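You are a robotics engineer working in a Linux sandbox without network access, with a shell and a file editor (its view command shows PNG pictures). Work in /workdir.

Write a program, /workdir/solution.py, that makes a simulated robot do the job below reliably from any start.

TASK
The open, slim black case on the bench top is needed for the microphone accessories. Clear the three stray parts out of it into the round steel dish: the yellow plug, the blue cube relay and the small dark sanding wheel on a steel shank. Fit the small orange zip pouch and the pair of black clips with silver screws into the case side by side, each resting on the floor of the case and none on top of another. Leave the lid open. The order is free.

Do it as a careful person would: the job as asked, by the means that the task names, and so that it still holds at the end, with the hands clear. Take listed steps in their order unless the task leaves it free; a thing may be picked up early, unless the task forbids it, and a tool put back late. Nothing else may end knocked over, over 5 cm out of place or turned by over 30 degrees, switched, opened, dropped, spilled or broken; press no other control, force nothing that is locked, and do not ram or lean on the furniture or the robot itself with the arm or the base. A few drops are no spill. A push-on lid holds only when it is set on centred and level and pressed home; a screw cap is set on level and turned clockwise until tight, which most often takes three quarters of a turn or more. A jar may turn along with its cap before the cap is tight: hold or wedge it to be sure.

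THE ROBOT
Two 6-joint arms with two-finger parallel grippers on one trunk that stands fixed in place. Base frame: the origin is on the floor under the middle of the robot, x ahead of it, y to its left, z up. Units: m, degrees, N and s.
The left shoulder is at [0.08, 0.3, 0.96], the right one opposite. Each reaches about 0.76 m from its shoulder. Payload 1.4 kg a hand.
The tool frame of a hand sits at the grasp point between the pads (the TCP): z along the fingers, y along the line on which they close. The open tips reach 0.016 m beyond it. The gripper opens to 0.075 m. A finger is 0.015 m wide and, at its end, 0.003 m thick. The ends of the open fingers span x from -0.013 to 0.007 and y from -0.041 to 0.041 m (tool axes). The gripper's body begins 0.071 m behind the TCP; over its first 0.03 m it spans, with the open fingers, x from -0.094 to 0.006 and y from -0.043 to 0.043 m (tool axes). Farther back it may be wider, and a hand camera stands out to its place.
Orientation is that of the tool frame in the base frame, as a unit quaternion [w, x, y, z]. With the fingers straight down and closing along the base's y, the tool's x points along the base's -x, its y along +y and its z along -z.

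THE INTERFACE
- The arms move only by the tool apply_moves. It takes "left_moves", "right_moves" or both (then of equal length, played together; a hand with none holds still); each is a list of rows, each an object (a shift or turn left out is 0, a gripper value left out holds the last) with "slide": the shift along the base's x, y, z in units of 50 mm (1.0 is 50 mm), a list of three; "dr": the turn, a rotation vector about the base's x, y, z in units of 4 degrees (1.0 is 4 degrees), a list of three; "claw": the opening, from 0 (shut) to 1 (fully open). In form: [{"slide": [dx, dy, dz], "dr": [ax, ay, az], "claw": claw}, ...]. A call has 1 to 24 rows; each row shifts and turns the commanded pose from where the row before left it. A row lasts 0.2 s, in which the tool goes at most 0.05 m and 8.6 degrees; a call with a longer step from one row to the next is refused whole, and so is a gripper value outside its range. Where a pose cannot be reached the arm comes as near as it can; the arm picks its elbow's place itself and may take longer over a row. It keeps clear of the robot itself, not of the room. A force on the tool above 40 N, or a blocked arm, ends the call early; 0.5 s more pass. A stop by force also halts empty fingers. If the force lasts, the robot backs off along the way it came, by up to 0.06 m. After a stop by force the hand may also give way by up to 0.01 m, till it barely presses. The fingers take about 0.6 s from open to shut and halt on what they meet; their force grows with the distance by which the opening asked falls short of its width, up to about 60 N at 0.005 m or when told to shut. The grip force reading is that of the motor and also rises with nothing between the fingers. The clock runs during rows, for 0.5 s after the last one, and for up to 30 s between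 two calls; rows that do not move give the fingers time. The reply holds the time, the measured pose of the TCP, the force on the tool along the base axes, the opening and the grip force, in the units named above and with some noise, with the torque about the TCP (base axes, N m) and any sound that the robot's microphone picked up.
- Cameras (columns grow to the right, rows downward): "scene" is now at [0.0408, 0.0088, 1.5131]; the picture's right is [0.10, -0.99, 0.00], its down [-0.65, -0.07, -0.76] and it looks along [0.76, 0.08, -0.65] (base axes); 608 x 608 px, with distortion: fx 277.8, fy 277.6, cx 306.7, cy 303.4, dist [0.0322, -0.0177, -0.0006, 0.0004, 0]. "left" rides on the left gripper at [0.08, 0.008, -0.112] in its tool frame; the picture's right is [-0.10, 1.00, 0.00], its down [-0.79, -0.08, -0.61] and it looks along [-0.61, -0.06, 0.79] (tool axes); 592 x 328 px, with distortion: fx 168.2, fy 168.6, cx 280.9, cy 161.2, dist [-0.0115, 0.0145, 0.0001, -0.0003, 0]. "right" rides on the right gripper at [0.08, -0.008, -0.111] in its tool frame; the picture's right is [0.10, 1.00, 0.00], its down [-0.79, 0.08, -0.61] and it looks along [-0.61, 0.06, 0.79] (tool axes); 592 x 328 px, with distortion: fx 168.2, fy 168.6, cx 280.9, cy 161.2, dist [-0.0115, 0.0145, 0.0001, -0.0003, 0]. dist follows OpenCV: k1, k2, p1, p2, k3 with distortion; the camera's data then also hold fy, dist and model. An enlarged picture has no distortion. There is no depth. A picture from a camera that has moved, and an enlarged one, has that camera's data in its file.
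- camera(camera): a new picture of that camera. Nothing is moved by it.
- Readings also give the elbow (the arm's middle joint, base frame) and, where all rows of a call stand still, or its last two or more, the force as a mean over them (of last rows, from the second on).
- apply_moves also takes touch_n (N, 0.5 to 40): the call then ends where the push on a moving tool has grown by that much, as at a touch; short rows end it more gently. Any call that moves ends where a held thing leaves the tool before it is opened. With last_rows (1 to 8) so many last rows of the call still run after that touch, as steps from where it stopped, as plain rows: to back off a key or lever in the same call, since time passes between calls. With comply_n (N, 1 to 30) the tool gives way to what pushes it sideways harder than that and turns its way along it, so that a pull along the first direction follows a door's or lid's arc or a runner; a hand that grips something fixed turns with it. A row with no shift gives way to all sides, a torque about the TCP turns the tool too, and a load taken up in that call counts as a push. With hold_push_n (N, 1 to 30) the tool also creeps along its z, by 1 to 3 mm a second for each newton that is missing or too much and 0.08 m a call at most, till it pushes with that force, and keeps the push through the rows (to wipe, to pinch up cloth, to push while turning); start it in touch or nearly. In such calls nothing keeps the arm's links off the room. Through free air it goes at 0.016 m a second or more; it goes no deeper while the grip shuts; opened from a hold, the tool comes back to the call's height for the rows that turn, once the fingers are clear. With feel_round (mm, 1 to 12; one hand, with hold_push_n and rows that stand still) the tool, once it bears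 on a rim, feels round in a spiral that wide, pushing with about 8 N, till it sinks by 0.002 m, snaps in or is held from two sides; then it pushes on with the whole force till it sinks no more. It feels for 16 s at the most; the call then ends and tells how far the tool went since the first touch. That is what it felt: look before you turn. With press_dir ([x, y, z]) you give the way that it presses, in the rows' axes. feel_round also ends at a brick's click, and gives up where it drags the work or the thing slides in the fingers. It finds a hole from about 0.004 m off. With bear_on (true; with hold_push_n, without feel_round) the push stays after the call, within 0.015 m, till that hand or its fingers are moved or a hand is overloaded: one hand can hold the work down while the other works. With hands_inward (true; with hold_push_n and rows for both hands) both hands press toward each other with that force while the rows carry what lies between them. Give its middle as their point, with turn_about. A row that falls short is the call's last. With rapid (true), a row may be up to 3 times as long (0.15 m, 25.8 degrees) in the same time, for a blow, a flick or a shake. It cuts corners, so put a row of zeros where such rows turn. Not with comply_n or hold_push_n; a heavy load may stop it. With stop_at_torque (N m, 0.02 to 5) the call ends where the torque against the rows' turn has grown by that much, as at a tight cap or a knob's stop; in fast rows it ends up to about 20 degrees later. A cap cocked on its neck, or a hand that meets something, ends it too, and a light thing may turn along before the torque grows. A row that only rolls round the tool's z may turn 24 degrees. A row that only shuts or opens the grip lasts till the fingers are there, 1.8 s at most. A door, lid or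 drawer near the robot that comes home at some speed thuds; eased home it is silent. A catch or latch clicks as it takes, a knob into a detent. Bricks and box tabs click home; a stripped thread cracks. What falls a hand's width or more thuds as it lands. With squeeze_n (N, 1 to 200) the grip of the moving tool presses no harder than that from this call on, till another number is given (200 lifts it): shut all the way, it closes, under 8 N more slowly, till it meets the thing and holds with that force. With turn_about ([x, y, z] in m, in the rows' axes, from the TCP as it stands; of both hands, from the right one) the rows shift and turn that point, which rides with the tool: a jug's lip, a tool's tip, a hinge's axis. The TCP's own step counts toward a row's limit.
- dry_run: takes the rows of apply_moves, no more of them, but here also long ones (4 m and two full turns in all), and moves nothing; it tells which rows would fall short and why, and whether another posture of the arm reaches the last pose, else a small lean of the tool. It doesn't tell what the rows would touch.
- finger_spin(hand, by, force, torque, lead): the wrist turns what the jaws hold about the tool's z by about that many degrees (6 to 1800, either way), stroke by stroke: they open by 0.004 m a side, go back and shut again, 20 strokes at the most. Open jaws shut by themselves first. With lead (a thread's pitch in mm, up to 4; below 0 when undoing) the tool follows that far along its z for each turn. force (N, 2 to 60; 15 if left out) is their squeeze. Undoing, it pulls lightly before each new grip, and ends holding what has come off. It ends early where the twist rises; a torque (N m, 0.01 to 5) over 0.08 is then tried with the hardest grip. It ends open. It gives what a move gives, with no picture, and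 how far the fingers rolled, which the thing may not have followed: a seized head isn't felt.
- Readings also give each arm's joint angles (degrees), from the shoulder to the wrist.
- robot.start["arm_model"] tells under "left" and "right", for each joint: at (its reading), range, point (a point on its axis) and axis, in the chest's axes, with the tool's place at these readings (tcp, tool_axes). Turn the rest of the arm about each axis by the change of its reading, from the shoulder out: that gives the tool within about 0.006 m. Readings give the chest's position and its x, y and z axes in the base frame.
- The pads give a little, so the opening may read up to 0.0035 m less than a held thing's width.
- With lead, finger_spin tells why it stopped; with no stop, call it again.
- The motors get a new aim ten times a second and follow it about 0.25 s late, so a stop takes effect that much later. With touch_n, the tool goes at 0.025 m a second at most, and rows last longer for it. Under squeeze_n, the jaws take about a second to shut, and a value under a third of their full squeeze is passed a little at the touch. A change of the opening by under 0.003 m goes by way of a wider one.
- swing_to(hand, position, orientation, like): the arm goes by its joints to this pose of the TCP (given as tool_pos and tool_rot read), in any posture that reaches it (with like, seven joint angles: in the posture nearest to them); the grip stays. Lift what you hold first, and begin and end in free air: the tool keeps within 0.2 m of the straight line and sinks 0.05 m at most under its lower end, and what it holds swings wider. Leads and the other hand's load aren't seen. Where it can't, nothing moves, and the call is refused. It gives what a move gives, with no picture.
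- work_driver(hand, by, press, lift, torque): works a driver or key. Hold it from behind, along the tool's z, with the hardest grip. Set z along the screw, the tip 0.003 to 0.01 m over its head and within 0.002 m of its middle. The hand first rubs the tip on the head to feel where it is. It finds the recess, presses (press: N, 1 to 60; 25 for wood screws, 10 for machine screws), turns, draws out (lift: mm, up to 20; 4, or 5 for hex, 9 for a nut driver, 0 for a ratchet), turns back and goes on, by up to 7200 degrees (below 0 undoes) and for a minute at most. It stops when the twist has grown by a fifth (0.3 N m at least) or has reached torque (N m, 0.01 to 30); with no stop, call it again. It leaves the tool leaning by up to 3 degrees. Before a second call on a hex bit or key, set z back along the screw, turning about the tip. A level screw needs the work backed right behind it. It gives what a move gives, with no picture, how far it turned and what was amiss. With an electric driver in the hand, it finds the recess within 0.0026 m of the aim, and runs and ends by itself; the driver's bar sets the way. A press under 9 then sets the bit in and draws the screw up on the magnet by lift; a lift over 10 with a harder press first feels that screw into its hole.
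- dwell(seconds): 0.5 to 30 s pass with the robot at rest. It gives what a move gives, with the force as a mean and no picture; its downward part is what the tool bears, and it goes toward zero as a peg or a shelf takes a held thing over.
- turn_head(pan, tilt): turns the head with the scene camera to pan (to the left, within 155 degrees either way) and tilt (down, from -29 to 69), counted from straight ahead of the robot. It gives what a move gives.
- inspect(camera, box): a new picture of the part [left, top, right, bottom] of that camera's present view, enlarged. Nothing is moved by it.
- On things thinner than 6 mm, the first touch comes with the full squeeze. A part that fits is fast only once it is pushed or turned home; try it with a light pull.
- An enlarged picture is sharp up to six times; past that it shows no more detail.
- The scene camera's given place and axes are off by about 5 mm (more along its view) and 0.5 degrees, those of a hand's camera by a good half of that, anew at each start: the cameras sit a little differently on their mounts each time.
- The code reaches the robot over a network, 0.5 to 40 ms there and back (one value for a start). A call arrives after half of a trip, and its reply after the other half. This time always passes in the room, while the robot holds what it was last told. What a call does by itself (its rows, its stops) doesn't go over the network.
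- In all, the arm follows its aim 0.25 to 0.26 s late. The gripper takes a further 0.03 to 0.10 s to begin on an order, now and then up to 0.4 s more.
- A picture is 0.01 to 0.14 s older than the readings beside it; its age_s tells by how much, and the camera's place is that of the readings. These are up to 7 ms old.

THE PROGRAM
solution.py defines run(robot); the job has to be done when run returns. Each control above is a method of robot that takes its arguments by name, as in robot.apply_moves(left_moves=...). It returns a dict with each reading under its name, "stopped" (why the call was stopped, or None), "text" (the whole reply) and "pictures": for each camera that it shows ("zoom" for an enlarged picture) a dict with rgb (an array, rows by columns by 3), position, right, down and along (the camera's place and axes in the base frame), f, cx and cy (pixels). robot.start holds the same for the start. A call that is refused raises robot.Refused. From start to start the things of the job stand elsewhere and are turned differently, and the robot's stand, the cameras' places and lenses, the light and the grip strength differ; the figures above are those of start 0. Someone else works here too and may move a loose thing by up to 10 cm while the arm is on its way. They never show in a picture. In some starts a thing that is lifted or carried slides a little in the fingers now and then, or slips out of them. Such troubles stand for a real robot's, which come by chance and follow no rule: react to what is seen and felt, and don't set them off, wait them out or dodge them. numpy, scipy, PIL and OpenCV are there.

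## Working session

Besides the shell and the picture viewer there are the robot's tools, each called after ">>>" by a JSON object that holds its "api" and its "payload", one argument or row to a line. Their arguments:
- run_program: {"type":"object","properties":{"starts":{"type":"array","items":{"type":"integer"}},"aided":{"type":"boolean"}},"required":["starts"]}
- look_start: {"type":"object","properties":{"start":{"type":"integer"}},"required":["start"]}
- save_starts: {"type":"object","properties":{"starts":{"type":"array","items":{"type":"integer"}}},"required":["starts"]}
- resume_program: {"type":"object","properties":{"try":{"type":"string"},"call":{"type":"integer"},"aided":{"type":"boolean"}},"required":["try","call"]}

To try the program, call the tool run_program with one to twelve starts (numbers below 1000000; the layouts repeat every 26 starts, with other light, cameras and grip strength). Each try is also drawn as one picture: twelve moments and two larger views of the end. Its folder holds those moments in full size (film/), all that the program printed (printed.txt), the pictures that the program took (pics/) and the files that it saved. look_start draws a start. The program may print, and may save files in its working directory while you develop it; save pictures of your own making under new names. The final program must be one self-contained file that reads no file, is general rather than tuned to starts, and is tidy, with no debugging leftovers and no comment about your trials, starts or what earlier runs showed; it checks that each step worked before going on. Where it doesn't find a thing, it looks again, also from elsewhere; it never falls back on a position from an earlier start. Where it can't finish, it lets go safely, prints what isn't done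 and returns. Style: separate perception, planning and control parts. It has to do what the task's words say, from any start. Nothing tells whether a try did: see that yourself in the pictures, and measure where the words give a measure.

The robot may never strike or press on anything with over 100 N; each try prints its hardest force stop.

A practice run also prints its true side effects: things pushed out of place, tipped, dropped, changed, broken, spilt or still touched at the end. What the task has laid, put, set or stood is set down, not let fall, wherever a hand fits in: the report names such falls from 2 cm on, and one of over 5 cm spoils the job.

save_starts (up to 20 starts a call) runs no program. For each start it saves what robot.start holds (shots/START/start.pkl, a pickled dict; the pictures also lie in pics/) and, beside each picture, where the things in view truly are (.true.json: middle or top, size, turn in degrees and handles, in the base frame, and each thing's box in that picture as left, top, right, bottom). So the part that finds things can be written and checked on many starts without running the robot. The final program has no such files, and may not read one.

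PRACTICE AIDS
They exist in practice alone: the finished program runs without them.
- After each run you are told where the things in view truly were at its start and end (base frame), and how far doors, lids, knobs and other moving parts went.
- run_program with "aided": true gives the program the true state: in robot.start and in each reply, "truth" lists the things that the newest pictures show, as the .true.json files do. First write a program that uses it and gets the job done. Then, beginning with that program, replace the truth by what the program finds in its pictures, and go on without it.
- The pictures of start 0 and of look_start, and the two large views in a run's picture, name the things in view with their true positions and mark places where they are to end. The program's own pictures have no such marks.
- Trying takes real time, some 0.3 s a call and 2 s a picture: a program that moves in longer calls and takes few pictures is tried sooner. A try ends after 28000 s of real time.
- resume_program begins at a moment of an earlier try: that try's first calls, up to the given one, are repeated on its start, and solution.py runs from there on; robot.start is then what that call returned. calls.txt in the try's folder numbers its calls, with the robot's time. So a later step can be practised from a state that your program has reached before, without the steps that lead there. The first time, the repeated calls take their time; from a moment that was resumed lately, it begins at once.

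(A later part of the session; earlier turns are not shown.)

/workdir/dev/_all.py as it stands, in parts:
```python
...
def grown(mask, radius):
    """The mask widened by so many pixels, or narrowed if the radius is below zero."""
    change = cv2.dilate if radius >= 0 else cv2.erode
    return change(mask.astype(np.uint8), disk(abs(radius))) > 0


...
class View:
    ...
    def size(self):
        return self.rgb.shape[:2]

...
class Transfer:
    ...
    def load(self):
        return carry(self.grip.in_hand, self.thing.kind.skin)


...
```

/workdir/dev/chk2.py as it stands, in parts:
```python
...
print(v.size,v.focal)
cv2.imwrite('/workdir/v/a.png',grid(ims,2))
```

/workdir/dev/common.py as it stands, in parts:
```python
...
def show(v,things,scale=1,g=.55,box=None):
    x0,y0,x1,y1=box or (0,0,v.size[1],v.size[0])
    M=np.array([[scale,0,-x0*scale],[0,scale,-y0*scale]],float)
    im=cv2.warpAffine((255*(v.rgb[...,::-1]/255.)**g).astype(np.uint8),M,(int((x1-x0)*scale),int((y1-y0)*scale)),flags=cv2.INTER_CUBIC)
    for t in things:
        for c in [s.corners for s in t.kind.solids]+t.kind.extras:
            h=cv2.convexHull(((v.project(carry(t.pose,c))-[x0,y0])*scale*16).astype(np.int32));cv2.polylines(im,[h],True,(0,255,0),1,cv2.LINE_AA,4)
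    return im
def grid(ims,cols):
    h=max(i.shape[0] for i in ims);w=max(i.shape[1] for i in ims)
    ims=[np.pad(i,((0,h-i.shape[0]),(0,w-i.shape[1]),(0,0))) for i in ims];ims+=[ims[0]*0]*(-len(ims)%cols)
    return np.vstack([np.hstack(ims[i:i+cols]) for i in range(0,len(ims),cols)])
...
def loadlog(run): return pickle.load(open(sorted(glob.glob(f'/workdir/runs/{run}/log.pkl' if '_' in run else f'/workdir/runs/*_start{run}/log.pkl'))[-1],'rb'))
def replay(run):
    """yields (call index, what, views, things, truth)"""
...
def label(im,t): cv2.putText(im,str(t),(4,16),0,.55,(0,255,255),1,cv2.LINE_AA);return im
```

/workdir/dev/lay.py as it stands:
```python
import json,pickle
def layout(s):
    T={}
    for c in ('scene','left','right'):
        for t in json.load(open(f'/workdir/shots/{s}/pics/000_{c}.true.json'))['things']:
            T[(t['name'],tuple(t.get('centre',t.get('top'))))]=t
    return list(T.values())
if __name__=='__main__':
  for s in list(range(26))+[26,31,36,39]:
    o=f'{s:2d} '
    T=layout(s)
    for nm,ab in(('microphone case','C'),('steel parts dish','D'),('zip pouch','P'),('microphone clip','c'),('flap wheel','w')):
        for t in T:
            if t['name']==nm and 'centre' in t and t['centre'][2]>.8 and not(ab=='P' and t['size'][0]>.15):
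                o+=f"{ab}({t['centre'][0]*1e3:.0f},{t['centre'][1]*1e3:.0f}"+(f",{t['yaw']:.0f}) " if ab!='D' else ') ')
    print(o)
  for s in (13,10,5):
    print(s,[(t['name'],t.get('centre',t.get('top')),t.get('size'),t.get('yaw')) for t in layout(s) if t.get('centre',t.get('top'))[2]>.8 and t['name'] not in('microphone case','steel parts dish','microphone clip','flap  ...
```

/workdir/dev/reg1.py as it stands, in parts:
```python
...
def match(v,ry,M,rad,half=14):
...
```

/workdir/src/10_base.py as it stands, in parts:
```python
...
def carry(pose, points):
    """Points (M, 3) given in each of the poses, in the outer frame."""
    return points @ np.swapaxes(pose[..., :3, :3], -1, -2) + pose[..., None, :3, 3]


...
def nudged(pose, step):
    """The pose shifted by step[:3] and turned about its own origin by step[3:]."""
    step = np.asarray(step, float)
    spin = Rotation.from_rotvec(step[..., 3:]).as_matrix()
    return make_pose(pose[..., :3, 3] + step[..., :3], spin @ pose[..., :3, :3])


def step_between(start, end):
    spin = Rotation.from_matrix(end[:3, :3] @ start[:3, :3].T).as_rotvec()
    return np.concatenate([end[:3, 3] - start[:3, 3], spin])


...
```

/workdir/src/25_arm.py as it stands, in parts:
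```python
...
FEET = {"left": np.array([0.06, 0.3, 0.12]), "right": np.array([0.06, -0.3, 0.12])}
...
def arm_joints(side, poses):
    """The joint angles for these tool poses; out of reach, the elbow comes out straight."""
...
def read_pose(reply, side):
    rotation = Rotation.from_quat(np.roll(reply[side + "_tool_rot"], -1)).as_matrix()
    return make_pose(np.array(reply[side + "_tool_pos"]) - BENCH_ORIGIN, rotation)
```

>>> {"api": "run_program", "payload": {
  "starts": [5,13],
  "aided": true
}}

```text
start 5: the program ran to its end; ended at 1690 s after 995 calls; force stops 2, the hardest at 40 N; side effects: none; picture: runs/009_start5/film.png
truly, at the start (base frame, m): steel parts dish middle [0.57, -0.178, 0.861], turned -36.0 degrees; power connector middle [0.697, 0.04, 0.861], turned 93.0 degrees; zip pouch middle [0.501, 0.241, 0.851], turned -28.0 degrees; microphone clip middle [0.528, 0.017, 0.853], turned -165.0 degrees; microphone clip middle [0.513, 0.113, 0.853], turned 168.0 degrees; borescope case right catch middle [0.553, 0.438, 0.873], turned to -0.0 degrees (shut 0.0, open 85.0); microphone case lid middle [0.579, 0.079, 0.929], turned to 100.0 degrees (shut 0.0, open 100.0); borescope case left catch middle [0.553, 0.582, 0.873], turned to -0.0 degrees (shut 0.0, open 85.0); microphone case middle [0.669, 0.083, 0.855], turned 92.0 degrees; parts box middle [0.59, -0.17, 0.615], turned -92.0 degrees; borescope case middle [0.718, 0.51, 0.867], turned -90.0 degrees; tool case middle [0.589, -0.555, 0.655], turned -88.0 degrees; zip pouch middle [0.6, -0.355, 0.54], turned -90.0 degrees; borescope middle [0.708, 0.512, 0.868], turned -87.0 degrees; tool case middle [0.589, -0.555, 0.615], turned -89.0 degrees; zip pouch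 middle [0.79, 0.48, 0.866], turned -88.0 degrees
truly, at the end (base frame, m): flap wheel middle [0.574, -0.162, 0.864], turned 149.0 degrees; steel parts dish middle [0.571, -0.176, 0.861], turned -32.0 degrees; relay middle [0.615, -0.165, 0.874], turned 11.0 degrees; power connector middle [0.583, -0.208, 0.861], turned 24.0 degrees; zip pouch middle [0.588, 0.31, 0.851], turned -56.0 degrees; microphone case top [0.657, 0.079, 0.854], turned 91.0 degrees; microphone clip middle [0.562, 0.289, 0.853], turned 124.0 degrees; microphone clip middle [0.692, 0.05, 0.867], turned 91.0 degrees; borescope case right catch middle [0.563, 0.437, 0.873], turned to 0.0 degrees (shut 0.0, open 85.0); borescope case left catch middle [0.559, 0.581, 0.873], turned to 0.0 degrees (shut 0.0, open 85.0)
truly, parts that move: borescope case right catch turns from 0 (shut) to 85 (open) degrees: -0 at the start, -0 to 0.1 on the way, 0 at the end; microphone case lid turns from 0 (shut) to 100 (open) degrees: 100 at the start, 98.4 to 100 on the way, 98.4 at the end; borescope case left catch turns from 0 (shut) to 85 (open) degrees: -0 at the start, -0 to -0 on the way, 0 at the end; borescope case lid turns from 0 (shut) to 108 (open) degrees: 108 at the start, 108 to 108 on the way, 108 at the end

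start 13: the program ran to its end; ended at 508 s after 339 calls; force stops 0; side effects: none; picture: runs/009_start13/film.png
truly, at the start (base frame, m): flap wheel middle [0.771, 0.208, 0.865], turned -6.0 degrees; steel parts dish middle [0.629, -0.013, 0.861], turned -6.0 degrees; relay middle [0.703, 0.215, 0.867], turned -6.0 degrees; power connector middle [0.649, 0.221, 0.861], turned -6.0 degrees; zip pouch middle [0.503, 0.309, 0.851], turned 78.0 degrees; microphone case top [0.696, 0.241, 0.854], turned -7.0 degrees; microphone clip middle [0.522, 0.118, 0.853], turned 175.0 degrees; microphone clip middle [0.477, 0.198, 0.853], turned 62.0 degrees; borescope case right catch middle [0.553, 0.488, 0.873], turned to -0.0 degrees (shut 0.0, open 85.0); microphone case middle [0.696, 0.241, 0.855], turned -7.0 degrees; microphone case lid middle [0.707, 0.331, 0.929], turned to 100.0 degrees (shut 0.0, open 100.0); tool case middle [0.589, -0.505, 0.655], turned -88.0 degrees; borescope case left catch middle [0.553, 0.632, 0.873], turned to -0.0 degrees (shut 0.0, open 85.0); parts box middle [0.59, -0.12, 0.615], turned -92.0 degrees; tool case middle [0.589, -0.505, 0.615], turned -89.0 degrees; zip pouch middle [0.6, -0.305, 0.54], turned -90.0 degrees
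truly, at the end (base frame, m): flap wheel middle [0.635, -0.045, 0.864], turned -165.0 degrees; steel parts dish middle [0.629, -0.013, 0.861], turned -6.0 degrees; relay middle [0.598, -0.008, 0.867], turned -100.0 degrees; power connector middle [0.644, -0.011, 0.861], turned -97.0 degrees; zip pouch middle [0.752, 0.235, 0.865], turned -4.0 degrees; microphone case top [0.688, 0.241, 0.854], turned -8.0 degrees; microphone clip middle [0.673, 0.24, 0.867], turned -99.0 degrees; microphone clip middle [0.621, 0.269, 0.867], turned 165.0 degrees; borescope case right catch middle [0.552, 0.492, 0.873], turned to -0.0 degrees (shut 0.0, open 85.0); borescope case left catch middle [0.554, 0.636, 0.873], turned to -0.0 degrees (shut 0.0, open 85.0); microphone case lid middle [0.7, 0.323, 0.931], turned to 93.7 degrees (shut 0.0, open 100.0)
truly, parts that move: borescope case right catch turns from 0 (shut) to 85 (open) degrees: -0 at the start, -0 to -0 on the way, -0 at the end; microphone case lid turns from 0 (shut) to 100 (open) degrees: 100 at the start, 90 to 100 on the way, 93.7 at the end; borescope case left catch turns from 0 (shut) to 85 (open) degrees: -0 at the start, -0 to -0 on the way, -0 at the end; borescope case lid turns from 0 (shut) to 108 (open) degrees: 108 at the start, 108 to 108 on the way, 108 at the end
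```

```bash
cd /workdir && grep -v "settle\|fix\|opening" runs/009_start13/notes.txt | cut -c1-200; grep -v "settle\|fix\|opening\|clear" runs/009_start5/notes.txt | cut -c1-170 | head -70
```

```text
[5] SCENE case:b(709,245,-7)0.48 dish:b(641,-16,0)0.61 plug:c(661,223,173)0.83 relay:c(717,218,82)0.60 wheel:c(788,211,-6)0.27 pouch:b(512,313,79)0.57 clip:b(531,119,175)0.56 clip:b(485,201,63)0.32
[5]    nearer 83.9 [((11.9), ([607., 315.]), 1), ((12.7), ([607., 245.]), 2), ((13.6), ([607., 280.]), 2)]
[19]    nearer 83.8 [((12.2), ([607., 315.]), 1), ((12.6), ([607., 245.]), 2), ((13.4), ([607., 280.]), 2)]
[19] PLAN pouch>bench(513,29) l 0.2+6.5 [b0 t25 w40|b-3 t24]
[53]    clear orange pouch 0.7 0.7 bench [ 2.3 -0.7]
[53] SCENE pouch:b(515,28,81)0.70
[53]    nearer 83.7 [((8.9), ([607., 315.]), 0), ((9.4), ([607., 245.]), 1), ((10.0), ([607., 280.]), 1)]
[53] PLAN  case>bench(607,315) l 2.6+1.4 [b5 t30 w9|b5 t30]
[82]    clear black case 0.07 0.29 bench [ -5.8 -28.8]
[82]    clear yellow plug 0.82 0.82 case [2.3 0.1]
[82]    clear blue relay 0.46 0.47 case [2.1 0.5]
[82]    clear sanding wheel 0.44 0.43 case [ 0.1 -3.9]
[82] SCENE case:b(601,286,-15)0.29 plug:c(553,272,166)0.82 relay:c(608,259,-17)0.47 wheel:c(675,239,-11)0.44
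[82] PLAN relay>dish(609,-9) l 2.2+1.1 [b-10 t41 w28|b1 t42]
[88]    again black case [((0.26), 11)] 0.27 11
[113]    clear black case 0.31 0.31 bench [0.2 0.3]
[113]    clear yellow plug 0.83 0.83 case [-0.1 -0.2]
[113]    clear sanding wheel 0.44 0.44 case [ 0.4 -0.8]
[113]    clear blue relay 0.63 0.63 dish [-1.7 -2.8]
[113] SCENE case:b(601,287,-15)0.31 plug:c(554,272,-15)0.83 wheel:c(676,238,-11)0.44 relay:d(607,-12,-12)0.63
[113] PLAN  plug>dish(654,-3) l 2.1+4.7 [b0 t40 w44|b-12 t47]
[144]    clear black case 0.31 0.31 bench [ 3.3 -1. ]
[144]    clear sanding wheel 0.43 0.44 case [-3.3  1.2]
[144]    clear yellow plug 0.87 0.87 dish [ 0.2 -8.5]
[144] SCENE case:b(605,286,-15)0.31 wheel:c(675,238,-11)0.44 plug:d(654,-12,-97)0.87
[144] PLAN wheel>bench(505,-91) l 2.5+8.9 [b0 t40 w22|b18 t42]
[178]    clear black case 0.33 0.33 bench [ 1.8 -1.4]
[178]    clear sanding wheel 0.62 0.62 bench [5.8 1.6]
[178] SCENE case:b(607,284,-16)0.33 wheel:b(511,-89,-78)0.62
[192] PLAN wheel>dish(645,-48) r 0.7+5.1 [b0 t35 w22|b-5 t43]
[222]    clear blue relay 0.67 0.67 dish [-0.7  3.2]
[222]    clear sanding wheel 0.53 0.53 dish [-0.7  1.6]
[222] SCENE relay:d(606,-9,82)0.67 wheel:d(644,-47,-166)0.53
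[222] PLAN pouch>case(665,274) l 0.5+0.5 [b0 t35 w40|b-1 t36]
[253]    clear orange pouch 0.65 0.65 case [ 5.4 -2.5]
[253] SCENE pouch:c(670,271,-12)0.65
[253] PLAN  clip>case(590,285) l 0.5+0.6 [b0 t35 w26|b-4 t36]
[285]    clear black clip 0.37 0.37 case [0.6 0.4]
[285] SCENE clip:c(591,286,-104)0.37
[285] PLAN  clip>case(542,324) l 0.1+1.0 [b0 t10 w26|b5 t12]
[315]    clear black clip 0.34 0.34 case [-0.  -1.9]
[315] SCENE clip:c(542,322,159)0.34
[315] PLAN  case>bench(704,245) l 0.7+1.1 [b-5 t21 w9|b-5 t21]
[339]    clear black case 0.38 0.21 bench [-21.9   2.1]
[339]    clear orange pouch 0.55 0.55 case [4.  2.3]
[339]    clear black clip 0.31 0.3 case [2.9 0.9]
[339]    clear black clip 0.34 0.34 case [ 2.6 -0.2]
[339] SCENE case:b(699,243,-10)0.38 pouch:c(768,239,-6)0.55 clip:c(686,244,-99)0.31 clip:c(633,273,164)0.34
[339] cpu 113
[5] SCENE case:b(676,97,92)0.47 dish:b(575,-166,0)0.83 pouch:b(508,256,152)0.55 clip:b(534,30,-164)0.48 clip:b(519,126,167)0.43 MISSING yellow plug MISSING blue relay MIS
[21] LOOK 0.81 [557.1  44.5 219.3]
[23] SCENE plug:c(704,51,93)0.78 relay:c(701,106,3)0.70 wheel:c(698,175,93)0.55
[23]    nearer 120.0 [((14.3), ([534.,  97.]), 3), ((14.8), ([534., 132.]), 3), ((15.5), ([534., 167.]), 3)]
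[23] PLAN pouch>bench(541,295) l 0.4+4.2 [b0 t30 w40|b-3 t28]
[52] SCENE pouch:b(544,297,12)0.49
[52]    nearer 120.0 [((11.2), ([534.,  97.]), 2), ((13.0), ([534.,  62.]), 2), ((14.1), ([577.,  97.]), 2)]
[52] PLAN  clip>bench(528,366) l 1.4+6.1 [b0 t45 w26|b1 t46]
[59]    again black case [((0.3), 23)] 0.3 23
[80] STOP time: 138.8
left_tool_pos: [0.5145, 0.3409, 0.867]
left_tool_rot: [0.42, -0.289, 0.852, 0.12]
left_ft_force: [0.7, -0.7, 0.8]
left_mean force: [0.77, -0.59, -0.28]
left_torque: [-0.06, -0.04, 0.04]
left_grasp_force: 0.0
left_joint angles: [2.5, 20.8, 0.0, 119.6, -5.6, 118.4, 28.0]
left_elbow: [0.1739, 0.2964, 1.209]
left hand out of reach, approached as far as the arm can: row
[80] SETBACK the left arm stopped short
[83] SCENE clip:b(529,378,-163)0.32
[83]    nearer 120.0 [((8.2), ([534.,  97.]), 1), ((10.0), ([534.,  62.]), 1), ((11.1), ([577.,  97.]), 1)]
[83] PLAN  clip>bench(512,441) l 0.9+5.6 [b0 t45 w26|b-1 t46]
[110]    again orange pouch [((0.03), 9), ((0.03), 21)] 0.27 88
[110]    again black clip [((0.0), 10), ((0.0), 21)] 0.17 589
[121] SCENE case:b(677,94,92)0.50 plug:c(705,48,94)0.00 relay:c(701,104,3)0.00 wheel:c(698,173,93)0.00 pouch:b(554,350,147)0.31 clip:b(529,378,-163)0.00 clip:b(512,446,-1
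[123] LOOK 0.9 [438.  344.2 156.4]
[126] LOOK 1.0 [570.5  -3.7 209.9]
[128] SCENE plug:c(705,51,-86)0.60 relay:c(705,105,-4)0.29 wheel:c(700,174,91)0.51 clip:b(547,405,156)0.46
[128]    nearer 120.0 [((9.7), ([535.,  94.]), 0), ((10.0), ([535., 129.]), 0), ((11.3), ([535.,  59.]), 0)]
[128] PLAN  case>bench(535,94) l 4.1+3.9 [b10 t51 w28|b10 t51]
[160] SCENE case:b(529,111,98)0.35 plug:c(561,69,100)0.62 relay:c(551,125,99)0.55 wheel:c(536,191,98)0.46 pouch:b(554,351,143)0.42 clip:b(548,405,158)0.22
[160] PLAN wheel>bench(535,296) l 0.1+9.6 [b5 t5 w22|b4 t4]
[187]    again black case [((0.32), 12), ((0.39), 11)] 0.39 11
[198] SCENE case:b(535,111,96)0.44 plug:c(564,67,98)0.62 relay:c(557,122,8)0.52 wheel:b(525,292,152)0.29
[198] PLAN wheel>dish(576,-142) l 0.7+14.2 [b0 t35 w22|b8 t53]
[208]    again black clip [((0.06), 2)] 0.17 530
[208]    again sanding wheel [((0.08), 2)] 0.24 444
[208] SETBACK the sanding wheel is not to be seen
[211] SCENE case:b(535,107,96)0.42 plug:c(564,67,99)0.61 relay:c(557,122,98)0.52 wheel:b(524,292,152)0.35
[211] PLAN wheel>dish(585,-151) l 1.1+9.4 [b0 t45 w22|b5 t56]
[221]    again black clip [((0.07), 1)] 0.17 609
[221]    again sanding wheel [((0.07), 1)] 0.25 753
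[252] SCENE dish:b(576,-164,0)0.82 wheel:d(576,-149,160)0.55
[252] PLAN relay>bench(486,-110) l 3.0+13.2 [b5 t55 w28|b7 t50]
[272] SETBACK the fingers have missed the blue relay
[276] SCENE case:b(533,109,97)0.44 plug:c(563,59,88)0.60 relay:c(554,125,98)0.00
[278] LOOK 1.0 [546.4  74.9 176.7]
[280] SCENE relay:c(565,95,79)0.73
[296] PLAN relay>dish(606,-157) r 8.6+0.4 [b-15 t47 w28|b-1 t44]
[328] SCENE plug:c(564,60,89)0.56 relay:d(603,-154,5)0.26
[328] PLAN  plug>dish(588,-196) r 5.2+1.6 [b-10 t36 w26|b-3 t31]
[360] SCENE plug:d(586,-195,-155)0.77
[360] PLAN  clip>case(557,63) l 1.5+1.0 [b0 t40 w26|b2 t39]
[370]    again black clip [((0.01), 4)] 0.17 531
[399] SCENE case:b(537,103,97)0.44 pouch:b(576,324,154)0.42 clip:c(561,57,102)0.00
[401] LOOK 1.0 [564.6 112.7 144.3]
[403] SCENE clip:c(536,49,118)0.36
[403] PLAN pouch>case(546,161) l 4.9+0.8 [b5 t50 w40|b2 t49]
[415] STOP time: 684.9
left_tool_pos: [0.5215, 0.326, 0.866]
left_tool_rot: [0.439, 0.22, 0.87, -0.038]
left_ft_force: [0.6, 0.1, 1.0]
left_torque: [0.03, 0.1, 0.04]
left_grasp_force: 0.2
left_joint angles: [-8.5, 20.1, 0.0, 122.1, -11.1, 68.5, -27.1]
left_elbow: [0.1705, 0.3163, 1.2059]
right_tool_pos: [0.2821, -0.4639, 0.9788]
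right_tool_rot: [0.142, 0.359, 0.922, -0.03]
right_ft_force
```

```bash
cd /workdir/dev && cat > q1.py <<'E'
from common import *
L=[x for x in loadlog(sys.argv[1]) if x[0]!='keep']
for i,(n,k,r) in enumerate(L):
    if n=='apply_moves' and (r['stopped'] or 'out of reach' in r['text']):
        sd='left' if 'left_moves' in k else 'right';P=read_pose(r,sd)
        print(i,len(k[sd+'_moves']),P[:3,3]*1e3,arm_joints(sd,P).round(),r[sd+'_ft_force'],r['stopped'],[l[:330] for l in r['text'].split('\n') if 'reach' in l and i<450])
E
python3 q1.py 009_start5 | head -20
cat > chk.py <<'E'
from common import *
ims=[]
for a in sys.argv[1:]:
    run,calls=a.split(':');calls=list(map(int,calls.split(',')))
    D={}
    for i,w,vs,sc in replay(run):
        if i in calls:
            D[i]=[]
            for v in (vs if w=='check' else vs[-1:]):
                v.rgb=v.rgb.copy();v.rgb[v.hidden&~grown(v.hidden,-1)]=(255,0,255)
                D[i].append(label(show(v,sc,.9,box=(30,80,1000,500)) if v.size[1]>1000 else show(v,sc,min(873/v.size[1],378/v.size[0])),f'{run} {i}'))
    ims+=sum(D.values(),[])
cv2.imwrite('/workdir/v/a.png',grid(ims,2))
E
python3 chk.py 009_start5:5,23,110,160,276,328 009_start13:82
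```

```text
80 1 [514.5 340.9  27. ] [ -3.  69. 106.   8. -28. -28.] [0.7, -0.7, 0.8] None ["left hand out of reach, approached as far as the arm can: row 1 (row 1: the arm can't take that pose from this posture; short by 0.0 m and 3.0 degrees)"]
415 12 [521.5 326.   26. ] [  8.  70. 108.   3.  22.  27.] [0.6, 0.1, 1.0] stopped in row 12 (left hand): the force on the tool passed its limit at 40 N (the readings are from after the stop); the commanded pose is now the measured one []
726 1 [556.3  66.   39.5] [-23.  39.  42.  64.  19.  53.] [0.0, 0.4, -0.2] None []
769 1 [509.6 265.9  25.3] [ -6.  65.  89.  34.  -8. -11.] [0.0, 0.5, 0.4] None []
962 8 [441.  163.8 167.3] [-20.  81.  78.  65.  11.  57.] [0.0, -0.2, -0.1] stopped in row 3 (left hand): the force on the tool passed its limit at 40 N (the readings are from after the stop); the commanded pose is now the measured one []
```

View /workdir/v/a.png

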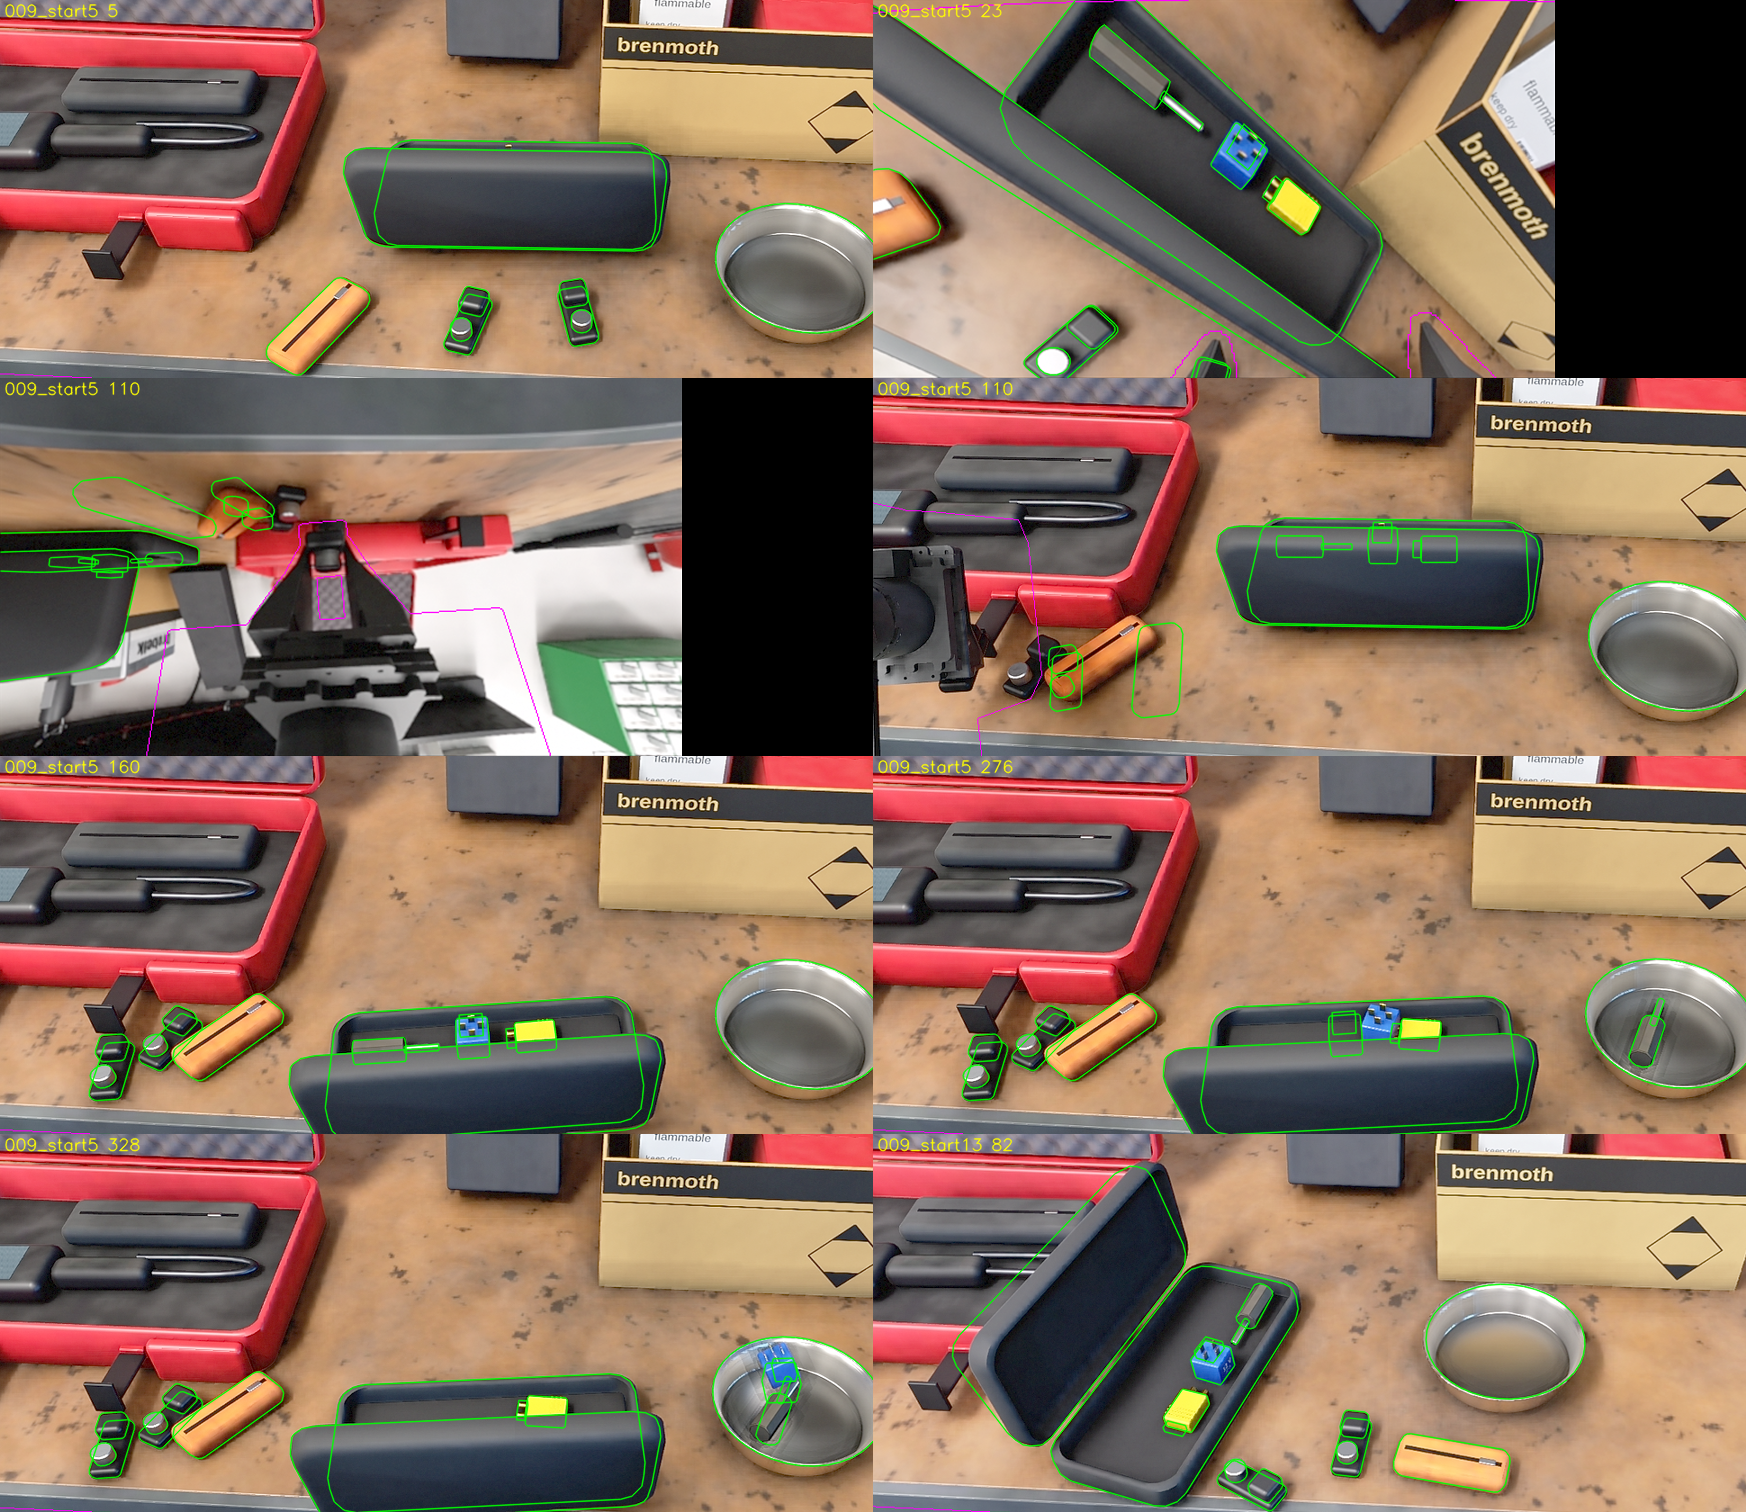

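```bash
cd /workdir/dev && cat > q2.py <<'E'
from common import *
L=[x for x in loadlog(sys.argv[1]) if x[0]!='keep'];np.set_printoptions(precision=0)
R=[tuple(map(int,a.split('-'))) for a in sys.argv[2:]]
cmd={s:read_pose(L[0][2],s) for s in FEET}
for i,(n,k,r) in enumerate(L):
    if n=='apply_moves':
        sd='left' if 'left_moves' in k else 'right';P=read_pose(r,sd);zs=[]
        for row in k[sd+'_moves']: cmd[sd]=nudged(cmd[sd],np.r_[np.array(row.get('slide',[0,0,0]))*.05,np.radians(row.get('dr',[0,0,0]))*4]);zs.append(cmd[sd][2,3]*1e3)
        st=step_between(cmd[sd],P)
        if any(a<=i<=b for a,b in R): print(i,len(zs),P[:3,3]*1e3,'lag',st[:3]*1e3,np.degrees(st[3:]),'F',np.array(r[sd+'_ft_force']),'cam',carry(P,np.array([[.088,0,-.122]]))[0]*1e3,'op',round(r[sd+'_opening']*1e3),'z',round(min(zs)),round(max(zs)))
        if r['stopped'] or 'out of reach' in r['text']: cmd[sd]=P
E
python3 q2.py 009_start5 65-81 90-108 262-272 412-415 955-962; python3 - <<'E'
from common import *
L=[x for x in loadlog('009_start5') if x[0]!='keep']
print(L[80][2]['text'][-420:]);print(L[80][1])
E
ls ../runs/009_start5/film
```

```text
65 18 [506. 340.  71.] lag [-3. -0. -8.] [ 0.  1. -0.] F [-1.  0. -2.] cam [386. 251.  87.] op 25 z 65 79
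66 1 [507. 340.  71.] lag [-6. -0. -8.] [0. 1. 0.] F [-4.  0. -3.] cam [387. 251.  87.] op 25 z 79 79
67 1 [511. 340.  77.] lag [-4. -0. -1.] [ 0.  0. -0.] F [-4. -0. -0.] cam [391. 251.  91.] op 25 z 79 79
68 1 [511. 340.  77.] lag [-2. -0. -1.] [ 0.  0. -0.] F [-1. -1.  0.] cam [391. 251.  91.] op 25 z 79 79
69 1 [511. 340.  77.] lag [-0. -0. -1.] [ 0.  0. -0.] F [ 2. -0. -0.] cam [391. 251.  91.] op 25 z 79 79
70 1 [510. 340.  76.] lag [ 0. -0. -3.] [-0.  0. -0.] F [ 5. -1.  0.] cam [390. 251.  90.] op 25 z 79 79
74 7 [508. 342.  27.] lag [-1.  0.  3.] [ 0. -0. -0.] F [ 0. -0.  2.] cam [387. 252.  41.] op 25 z 24 68
75 1 [509. 341.  25.] lag [-0.  0.  5.] [ 0. -0.  0.] F [-1. -1.  3.] cam [389. 252.  38.] op 25 z 20 20
76 1 [511. 341.  25.] lag [1. 0. 7.] [ 0. -1.  0.] F [ 0. -2.  2.] cam [390. 252.  37.] op 25 z 18 18
77 1 [512. 341.  25.] lag [4. 1. 9.] [-0. -1.  0.] F [ 1. -0.  3.] cam [391. 252.  37.] op 25 z 16 16
78 1 [513. 341.  25.] lag [ 8.  0. 11.] [-0. -2. -0.] F [ 3. -0.  3.] cam [393. 252.  35.] op 25 z 14 14
79 1 [513. 341.  25.] lag [12.  0. 13.] [-0. -3. -0.] F [ 2. -0.  4.] cam [392. 252.  33.] op 25 z 12 12
80 1 [514. 341.  27.] lag [14.  0. 15.] [-0. -4. -0.] F [ 1. -1.  1.] cam [393. 252.  33.] op 38 z 12 12
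81 17 [264. 474. 123.] lag [-15.  -1. -19.] [-0.  1.  0.] F [-2. -2. -3.] cam [172. 397. 214.] op 38 z 27 142
90 1 [478. 112.  77.] lag [-14.   2. -12.] [ 0. -0.  1.] F [-2.  2.  0.] cam [331. 141.  92.] op 44 z 89 89
94 8 [490. 106.  24.] lag [-17.  -0.  -1.] [-0. -1. -0.] F [-8.  3.  7.] cam [343. 136.  39.] op 44 z 25 70
95 1 [496. 104.  24.] lag [-18.  -2.  -1.] [-0. -0. -0.] F [-7.  2.  7.] cam [350. 135.  39.] op 44 z 25 25
96 1 [498. 104.  24.] lag [-17.  -4.  -1.] [-0. -1. -0.] F [-7.  1.  6.] cam [351. 136.  39.] op 44 z 25 25
97 1 [500. 106.  24.] lag [-15.  -4.  -1.] [-1. -1. -0.] F [-5.  0.  6.] cam [353. 137.  38.] op 44 z 25 25
98 1 [500. 106.  24.] lag [-15.  -4.  -1.] [-1. -1. -0.] F [-5.  1.  6.] cam [353. 137.  38.] op 44 z 25 25
99 1 [500. 106.  24.] lag [-15.  -4.  -1.] [-1. -1. -0.] F [-6.  1.  7.] cam [353. 137.  38.] op 44 z 25 25
100 1 [504. 107.  25.] lag [-11.  -3.  -1.] [-1. -2. -0.] F [-6.  3.  4.] cam [357. 137.  37.] op 25 z 25 25
101 8 [468. 116.  55.] lag [-17.   5. -25.] [1. 2. 0.] F [ 1.  1. -3.] cam [321. 145.  76.] op 25 z 32 80
102 16 [482. 428.  64.] lag [-17.   0. -14.] [0. 0. 0.] F [-4. -3. -1.] cam [335. 404.  80.] op 25 z 56 79
103 1 [490. 429.  73.] lag [-17.   2. -14.] [0. 0. 0.] F [-4. -1. -1.] cam [342. 405.  88.] op 25 z 87 87
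104 1 [490. 429.  73.] lag [-17.   2. -14.] [0. 0. 0.] F [-4. -0.  1.] cam [342. 405.  88.] op 25 z 87 87
105 1 [490. 429.  73.] lag [-17.   3. -14.] [0. 0. 0.] F [-3. -2. -1.] cam [342. 405.  88.] op 25 z 87 87
106 1 [490. 429.  73.] lag [-17.   3. -14.] [0. 0. 0.] F [-3. -0.  0.] cam [342. 405.  88.] op 25 z 87 87
107 1 [490. 428.  73.] lag [-17.   3. -14.] [ 0.  0. -0.] F [-2. -0.  1.] cam [343. 404.  88.] op 25 z 87 87
264 7 [535. 111.  35.] lag [-13.   2.   0.] [-1. -2.  0.] F [-6.  1.  2.] cam [513. 260.  29.] op 39 z 34 73
265 1 [544. 109.  35.] lag [-12.   1.   0.] [-1. -2. -0.] F [-8.  2.  3.] cam [522. 258.  28.] op 39 z 34 34
266 1 [545. 109.  35.] lag [-10.   1.   0.] [-1. -3. -0.] F [-7.  1.  3.] cam [523. 258.  29.] op 38 z 34 34
267 1 [545. 109.  35.] lag [-11.   0.   1.] [-1. -3. -0.] F [-2.  2.  4.] cam [523. 258.  29.] op 38 z 34 34
268 1 [545. 109.  35.] lag [-10.  -0.   1.] [-1. -3. -0.] F [-2. -0.  4.] cam [523. 258.  29.] op 38 z 34 34
269 1 [545. 109.  35.] lag [-10.  -1.   1.] [-1. -3. -0.] F [-2.  1.  2.] cam [523. 258.  29.] op 38 z 34 34
270 1 [544. 110.  32.] lag [-11.   1.  -2.] [-1. -2. -0.] F [-2.  0.  2.] cam [523. 259.  27.] op 0 z 34 34
271 1 [549. 108.  36.] lag [-7. -1.  1.] [-1. -4. -0.] F [-2. -0.  2.] cam [528. 257.  28.] op 39 z 34 34
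272 7 [523. 135.  57.] lag [-19.   1. -24.] [ 0.  1. -0.] F [ 1. -1. -2.] cam [502. 284.  57.] op 39 z 42 81
415 12 [522. 326.  26.] lag [-29.  11.   1.] [ 0. -0.  0.] F [1. 0. 1.] cam [385. 388.  32.] op 51 z 25 67
955 1 [449. 162. 188.] lag [-18.  -1. -19.] [1. 0. 1.] F [-5.  1. -3.] cam [396. 285. 257.] op 46 z 207 207
956 1 [448. 164. 188.] lag [-18.  -1. -19.] [1. 0. 0.] F [-3. -1. -0.] cam [396. 286. 257.] op 46 z 207 207
957 1 [448. 164. 188.] lag [-18.  -2. -19.] [1. 0. 0.] F [-3.  0. -1.] cam [396. 286. 258.] op 46 z 207 207
958 1 [448. 163. 188.] lag [-18.  -2. -19.] [1. 0. 0.] F [ 2. -1.  1.] cam [395. 286. 258.] op 46 z 207 207
962 8 [441. 164. 167.] lag [-33.  -3.  31.] [1. 0. 1.] F [ 0. -0. -0.] cam [389. 286. 238.] op 46 z 136 182
1, -0.4]
right_mean force: [0.51, -0.07, 0.16]
right_torque: [-0.03, -0.01, -0.01]
right_opening: 0.075
right_grasp_force: 0.1
right_joint angles: [-37.8, -5.0, 0.0, 109.1, 60.9, 90.1, 0.0]
right_elbow: [0.0586, -0.2991, 1.2223]
left joints allow a turn about the tool's z of: [150.0, -90.0]
chest position: [0.0001, -0.0, 0.96]
chest axes: [[1.0, 0.0, 0.0], [0.0, 1.0, 0.0], [0.0, 0.0, 1.0]]
head pan, tilt: [3.1, 47.9]
{'left_moves': [{'claw': 0.5066666666666667}]}
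00_0s.png
01_75s.png
02_128s.png
03_190s.png
04_290s.png
05_473s.png
06_749s.png
07_992s.png
08_1226s.png
09_1445s.png
10_1573s.png
11_1690s.png
```

```bash
cd /workdir/dev && python3 - <<'E'
from common import *
import re
seen=set()
for f in glob.glob('/workdir/runs/*/log.pkl'):
    try: L=pickle.load(open(f,'rb'))
    except Exception: continue
    for x in L:
        if len(x)==3 and isinstance(x[2],dict) and x[0]=='apply_moves':
            for l in x[2]['text'].split('\n'):
                if not re.match(r'(time|left_|right_|chest|head|left joints|right joints)',l):
                    key=re.sub(r'[-\d.]+','#',l)
                    if key not in seen: seen.add(key);print(f[14:26],[len(v) for v in x[1].values() if isinstance(v,list)],l[:420])
E
grep -n "CASE\b\|LID\b" ../src/*.py | cut -c8-150
```

```text
003_start0/l [8, 8] left hand out of reach, approached as far as the arm can: row 6 (row 6: joint 4 at its end (1 is at the shoulder); short by 0.026 m and 0.0 degrees)
003_start0/l [8, 8] right hand out of reach, approached as far as the arm can: row 6 (row 6: joint 4 at its end (1 is at the shoulder); short by 0.024 m and 0.0 degrees)
009_start5/l [1] left hand out of reach, approached as far as the arm can: row 1 (row 1: the arm can't take that pose from this posture; short by 0.0 m and 3.0 degrees)
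009_start5/l [12] stops so far: 1, the hardest at 40 N
009_start5/l [12] stopped in row 12 (left hand): the force on the tool passed its limit at 40 N (the readings are from after the stop); the commanded pose is now the measured one
20_shapes.py:128:LID = make_pose((0, CASE_SIZE[1] / 2, CASE_SIZE[2]), turn("x", -100)) @ make_pose(
20_shapes.py:130:CASE = Kind("black case", [
20_shapes.py:132:    Solid("black", carry(LID, block(LID_SIZE, corner=CASE_CORNER, top=0.016, bottom=0.004)))],
20_shapes.py:135:    + [Hold(tuple(carry(LID, np.array([[x, -0.052, 0]]))[0]), tuple(LID[:3, 2]), LID_SIZE[2],
20_shapes.py:142:VESSELS = {"case": CASE, "dish": DISH}
20_shapes.py:143:WANTED = {CASE: 1, DISH: 1, PLUG: 1, RELAY: 1, WHEEL: 1, POUCH: 1, CLIP: 2}
30_view.py:114:        return self.cover(*[carry(t.pose, t.kind.corners) for t in things if t.kind is not CASE],
30_view.py:115:                          *[carry(t.pose, solid.corners) for t in things if t.kind is CASE
30_view.py:116:                            for solid in CASE.solids])
45_scene.py:81:        if support == "case" and local(home.pose @ LID, view.eye)[2] > 0:
45_scene.py:82:            hidden |= view.cover(carry(home.pose, CASE.solids[1].corners))
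45_scene.py:93:        spacing = 0.008 if kind is CASE else 0.003
60_room.py:16:    if thing.kind is CASE:
60_room.py:21:                  box_distance(local(LID, points), (0, 0, 0), LID_SIZE / 2)]
60_room.py:47:            replace(t, pose=shift @ t.pose) if t.kind is CASE or t.support == "case" else t
70_plan.py:155:        if thing.kind is not CASE:
70_plan.py:260:                               Thing(CASE, pose)))
75_steps.py:15:    return [Thing(CASE, each) for each in line_between(room.vessel("case").pose, pose, 0.02)[1:]]
75_steps.py:124:            clutter = [self.room.clutter.distance(carry(case.pose, CASE.skin)).min() for case in path]
75_steps.py:150:        most = carry(case.pose, CASE.solids[0].corners)[:, 0].min() - BENCH_EDGE - 0.018
75_steps.py:164:        if home is None or apart(self.room.vessel("case"), Thing(CASE, home)) < 0.03:
90_job.py:184:                (self.slide_case if plan.thing.kind is CASE else self.carry_over)(arm, plan)
```

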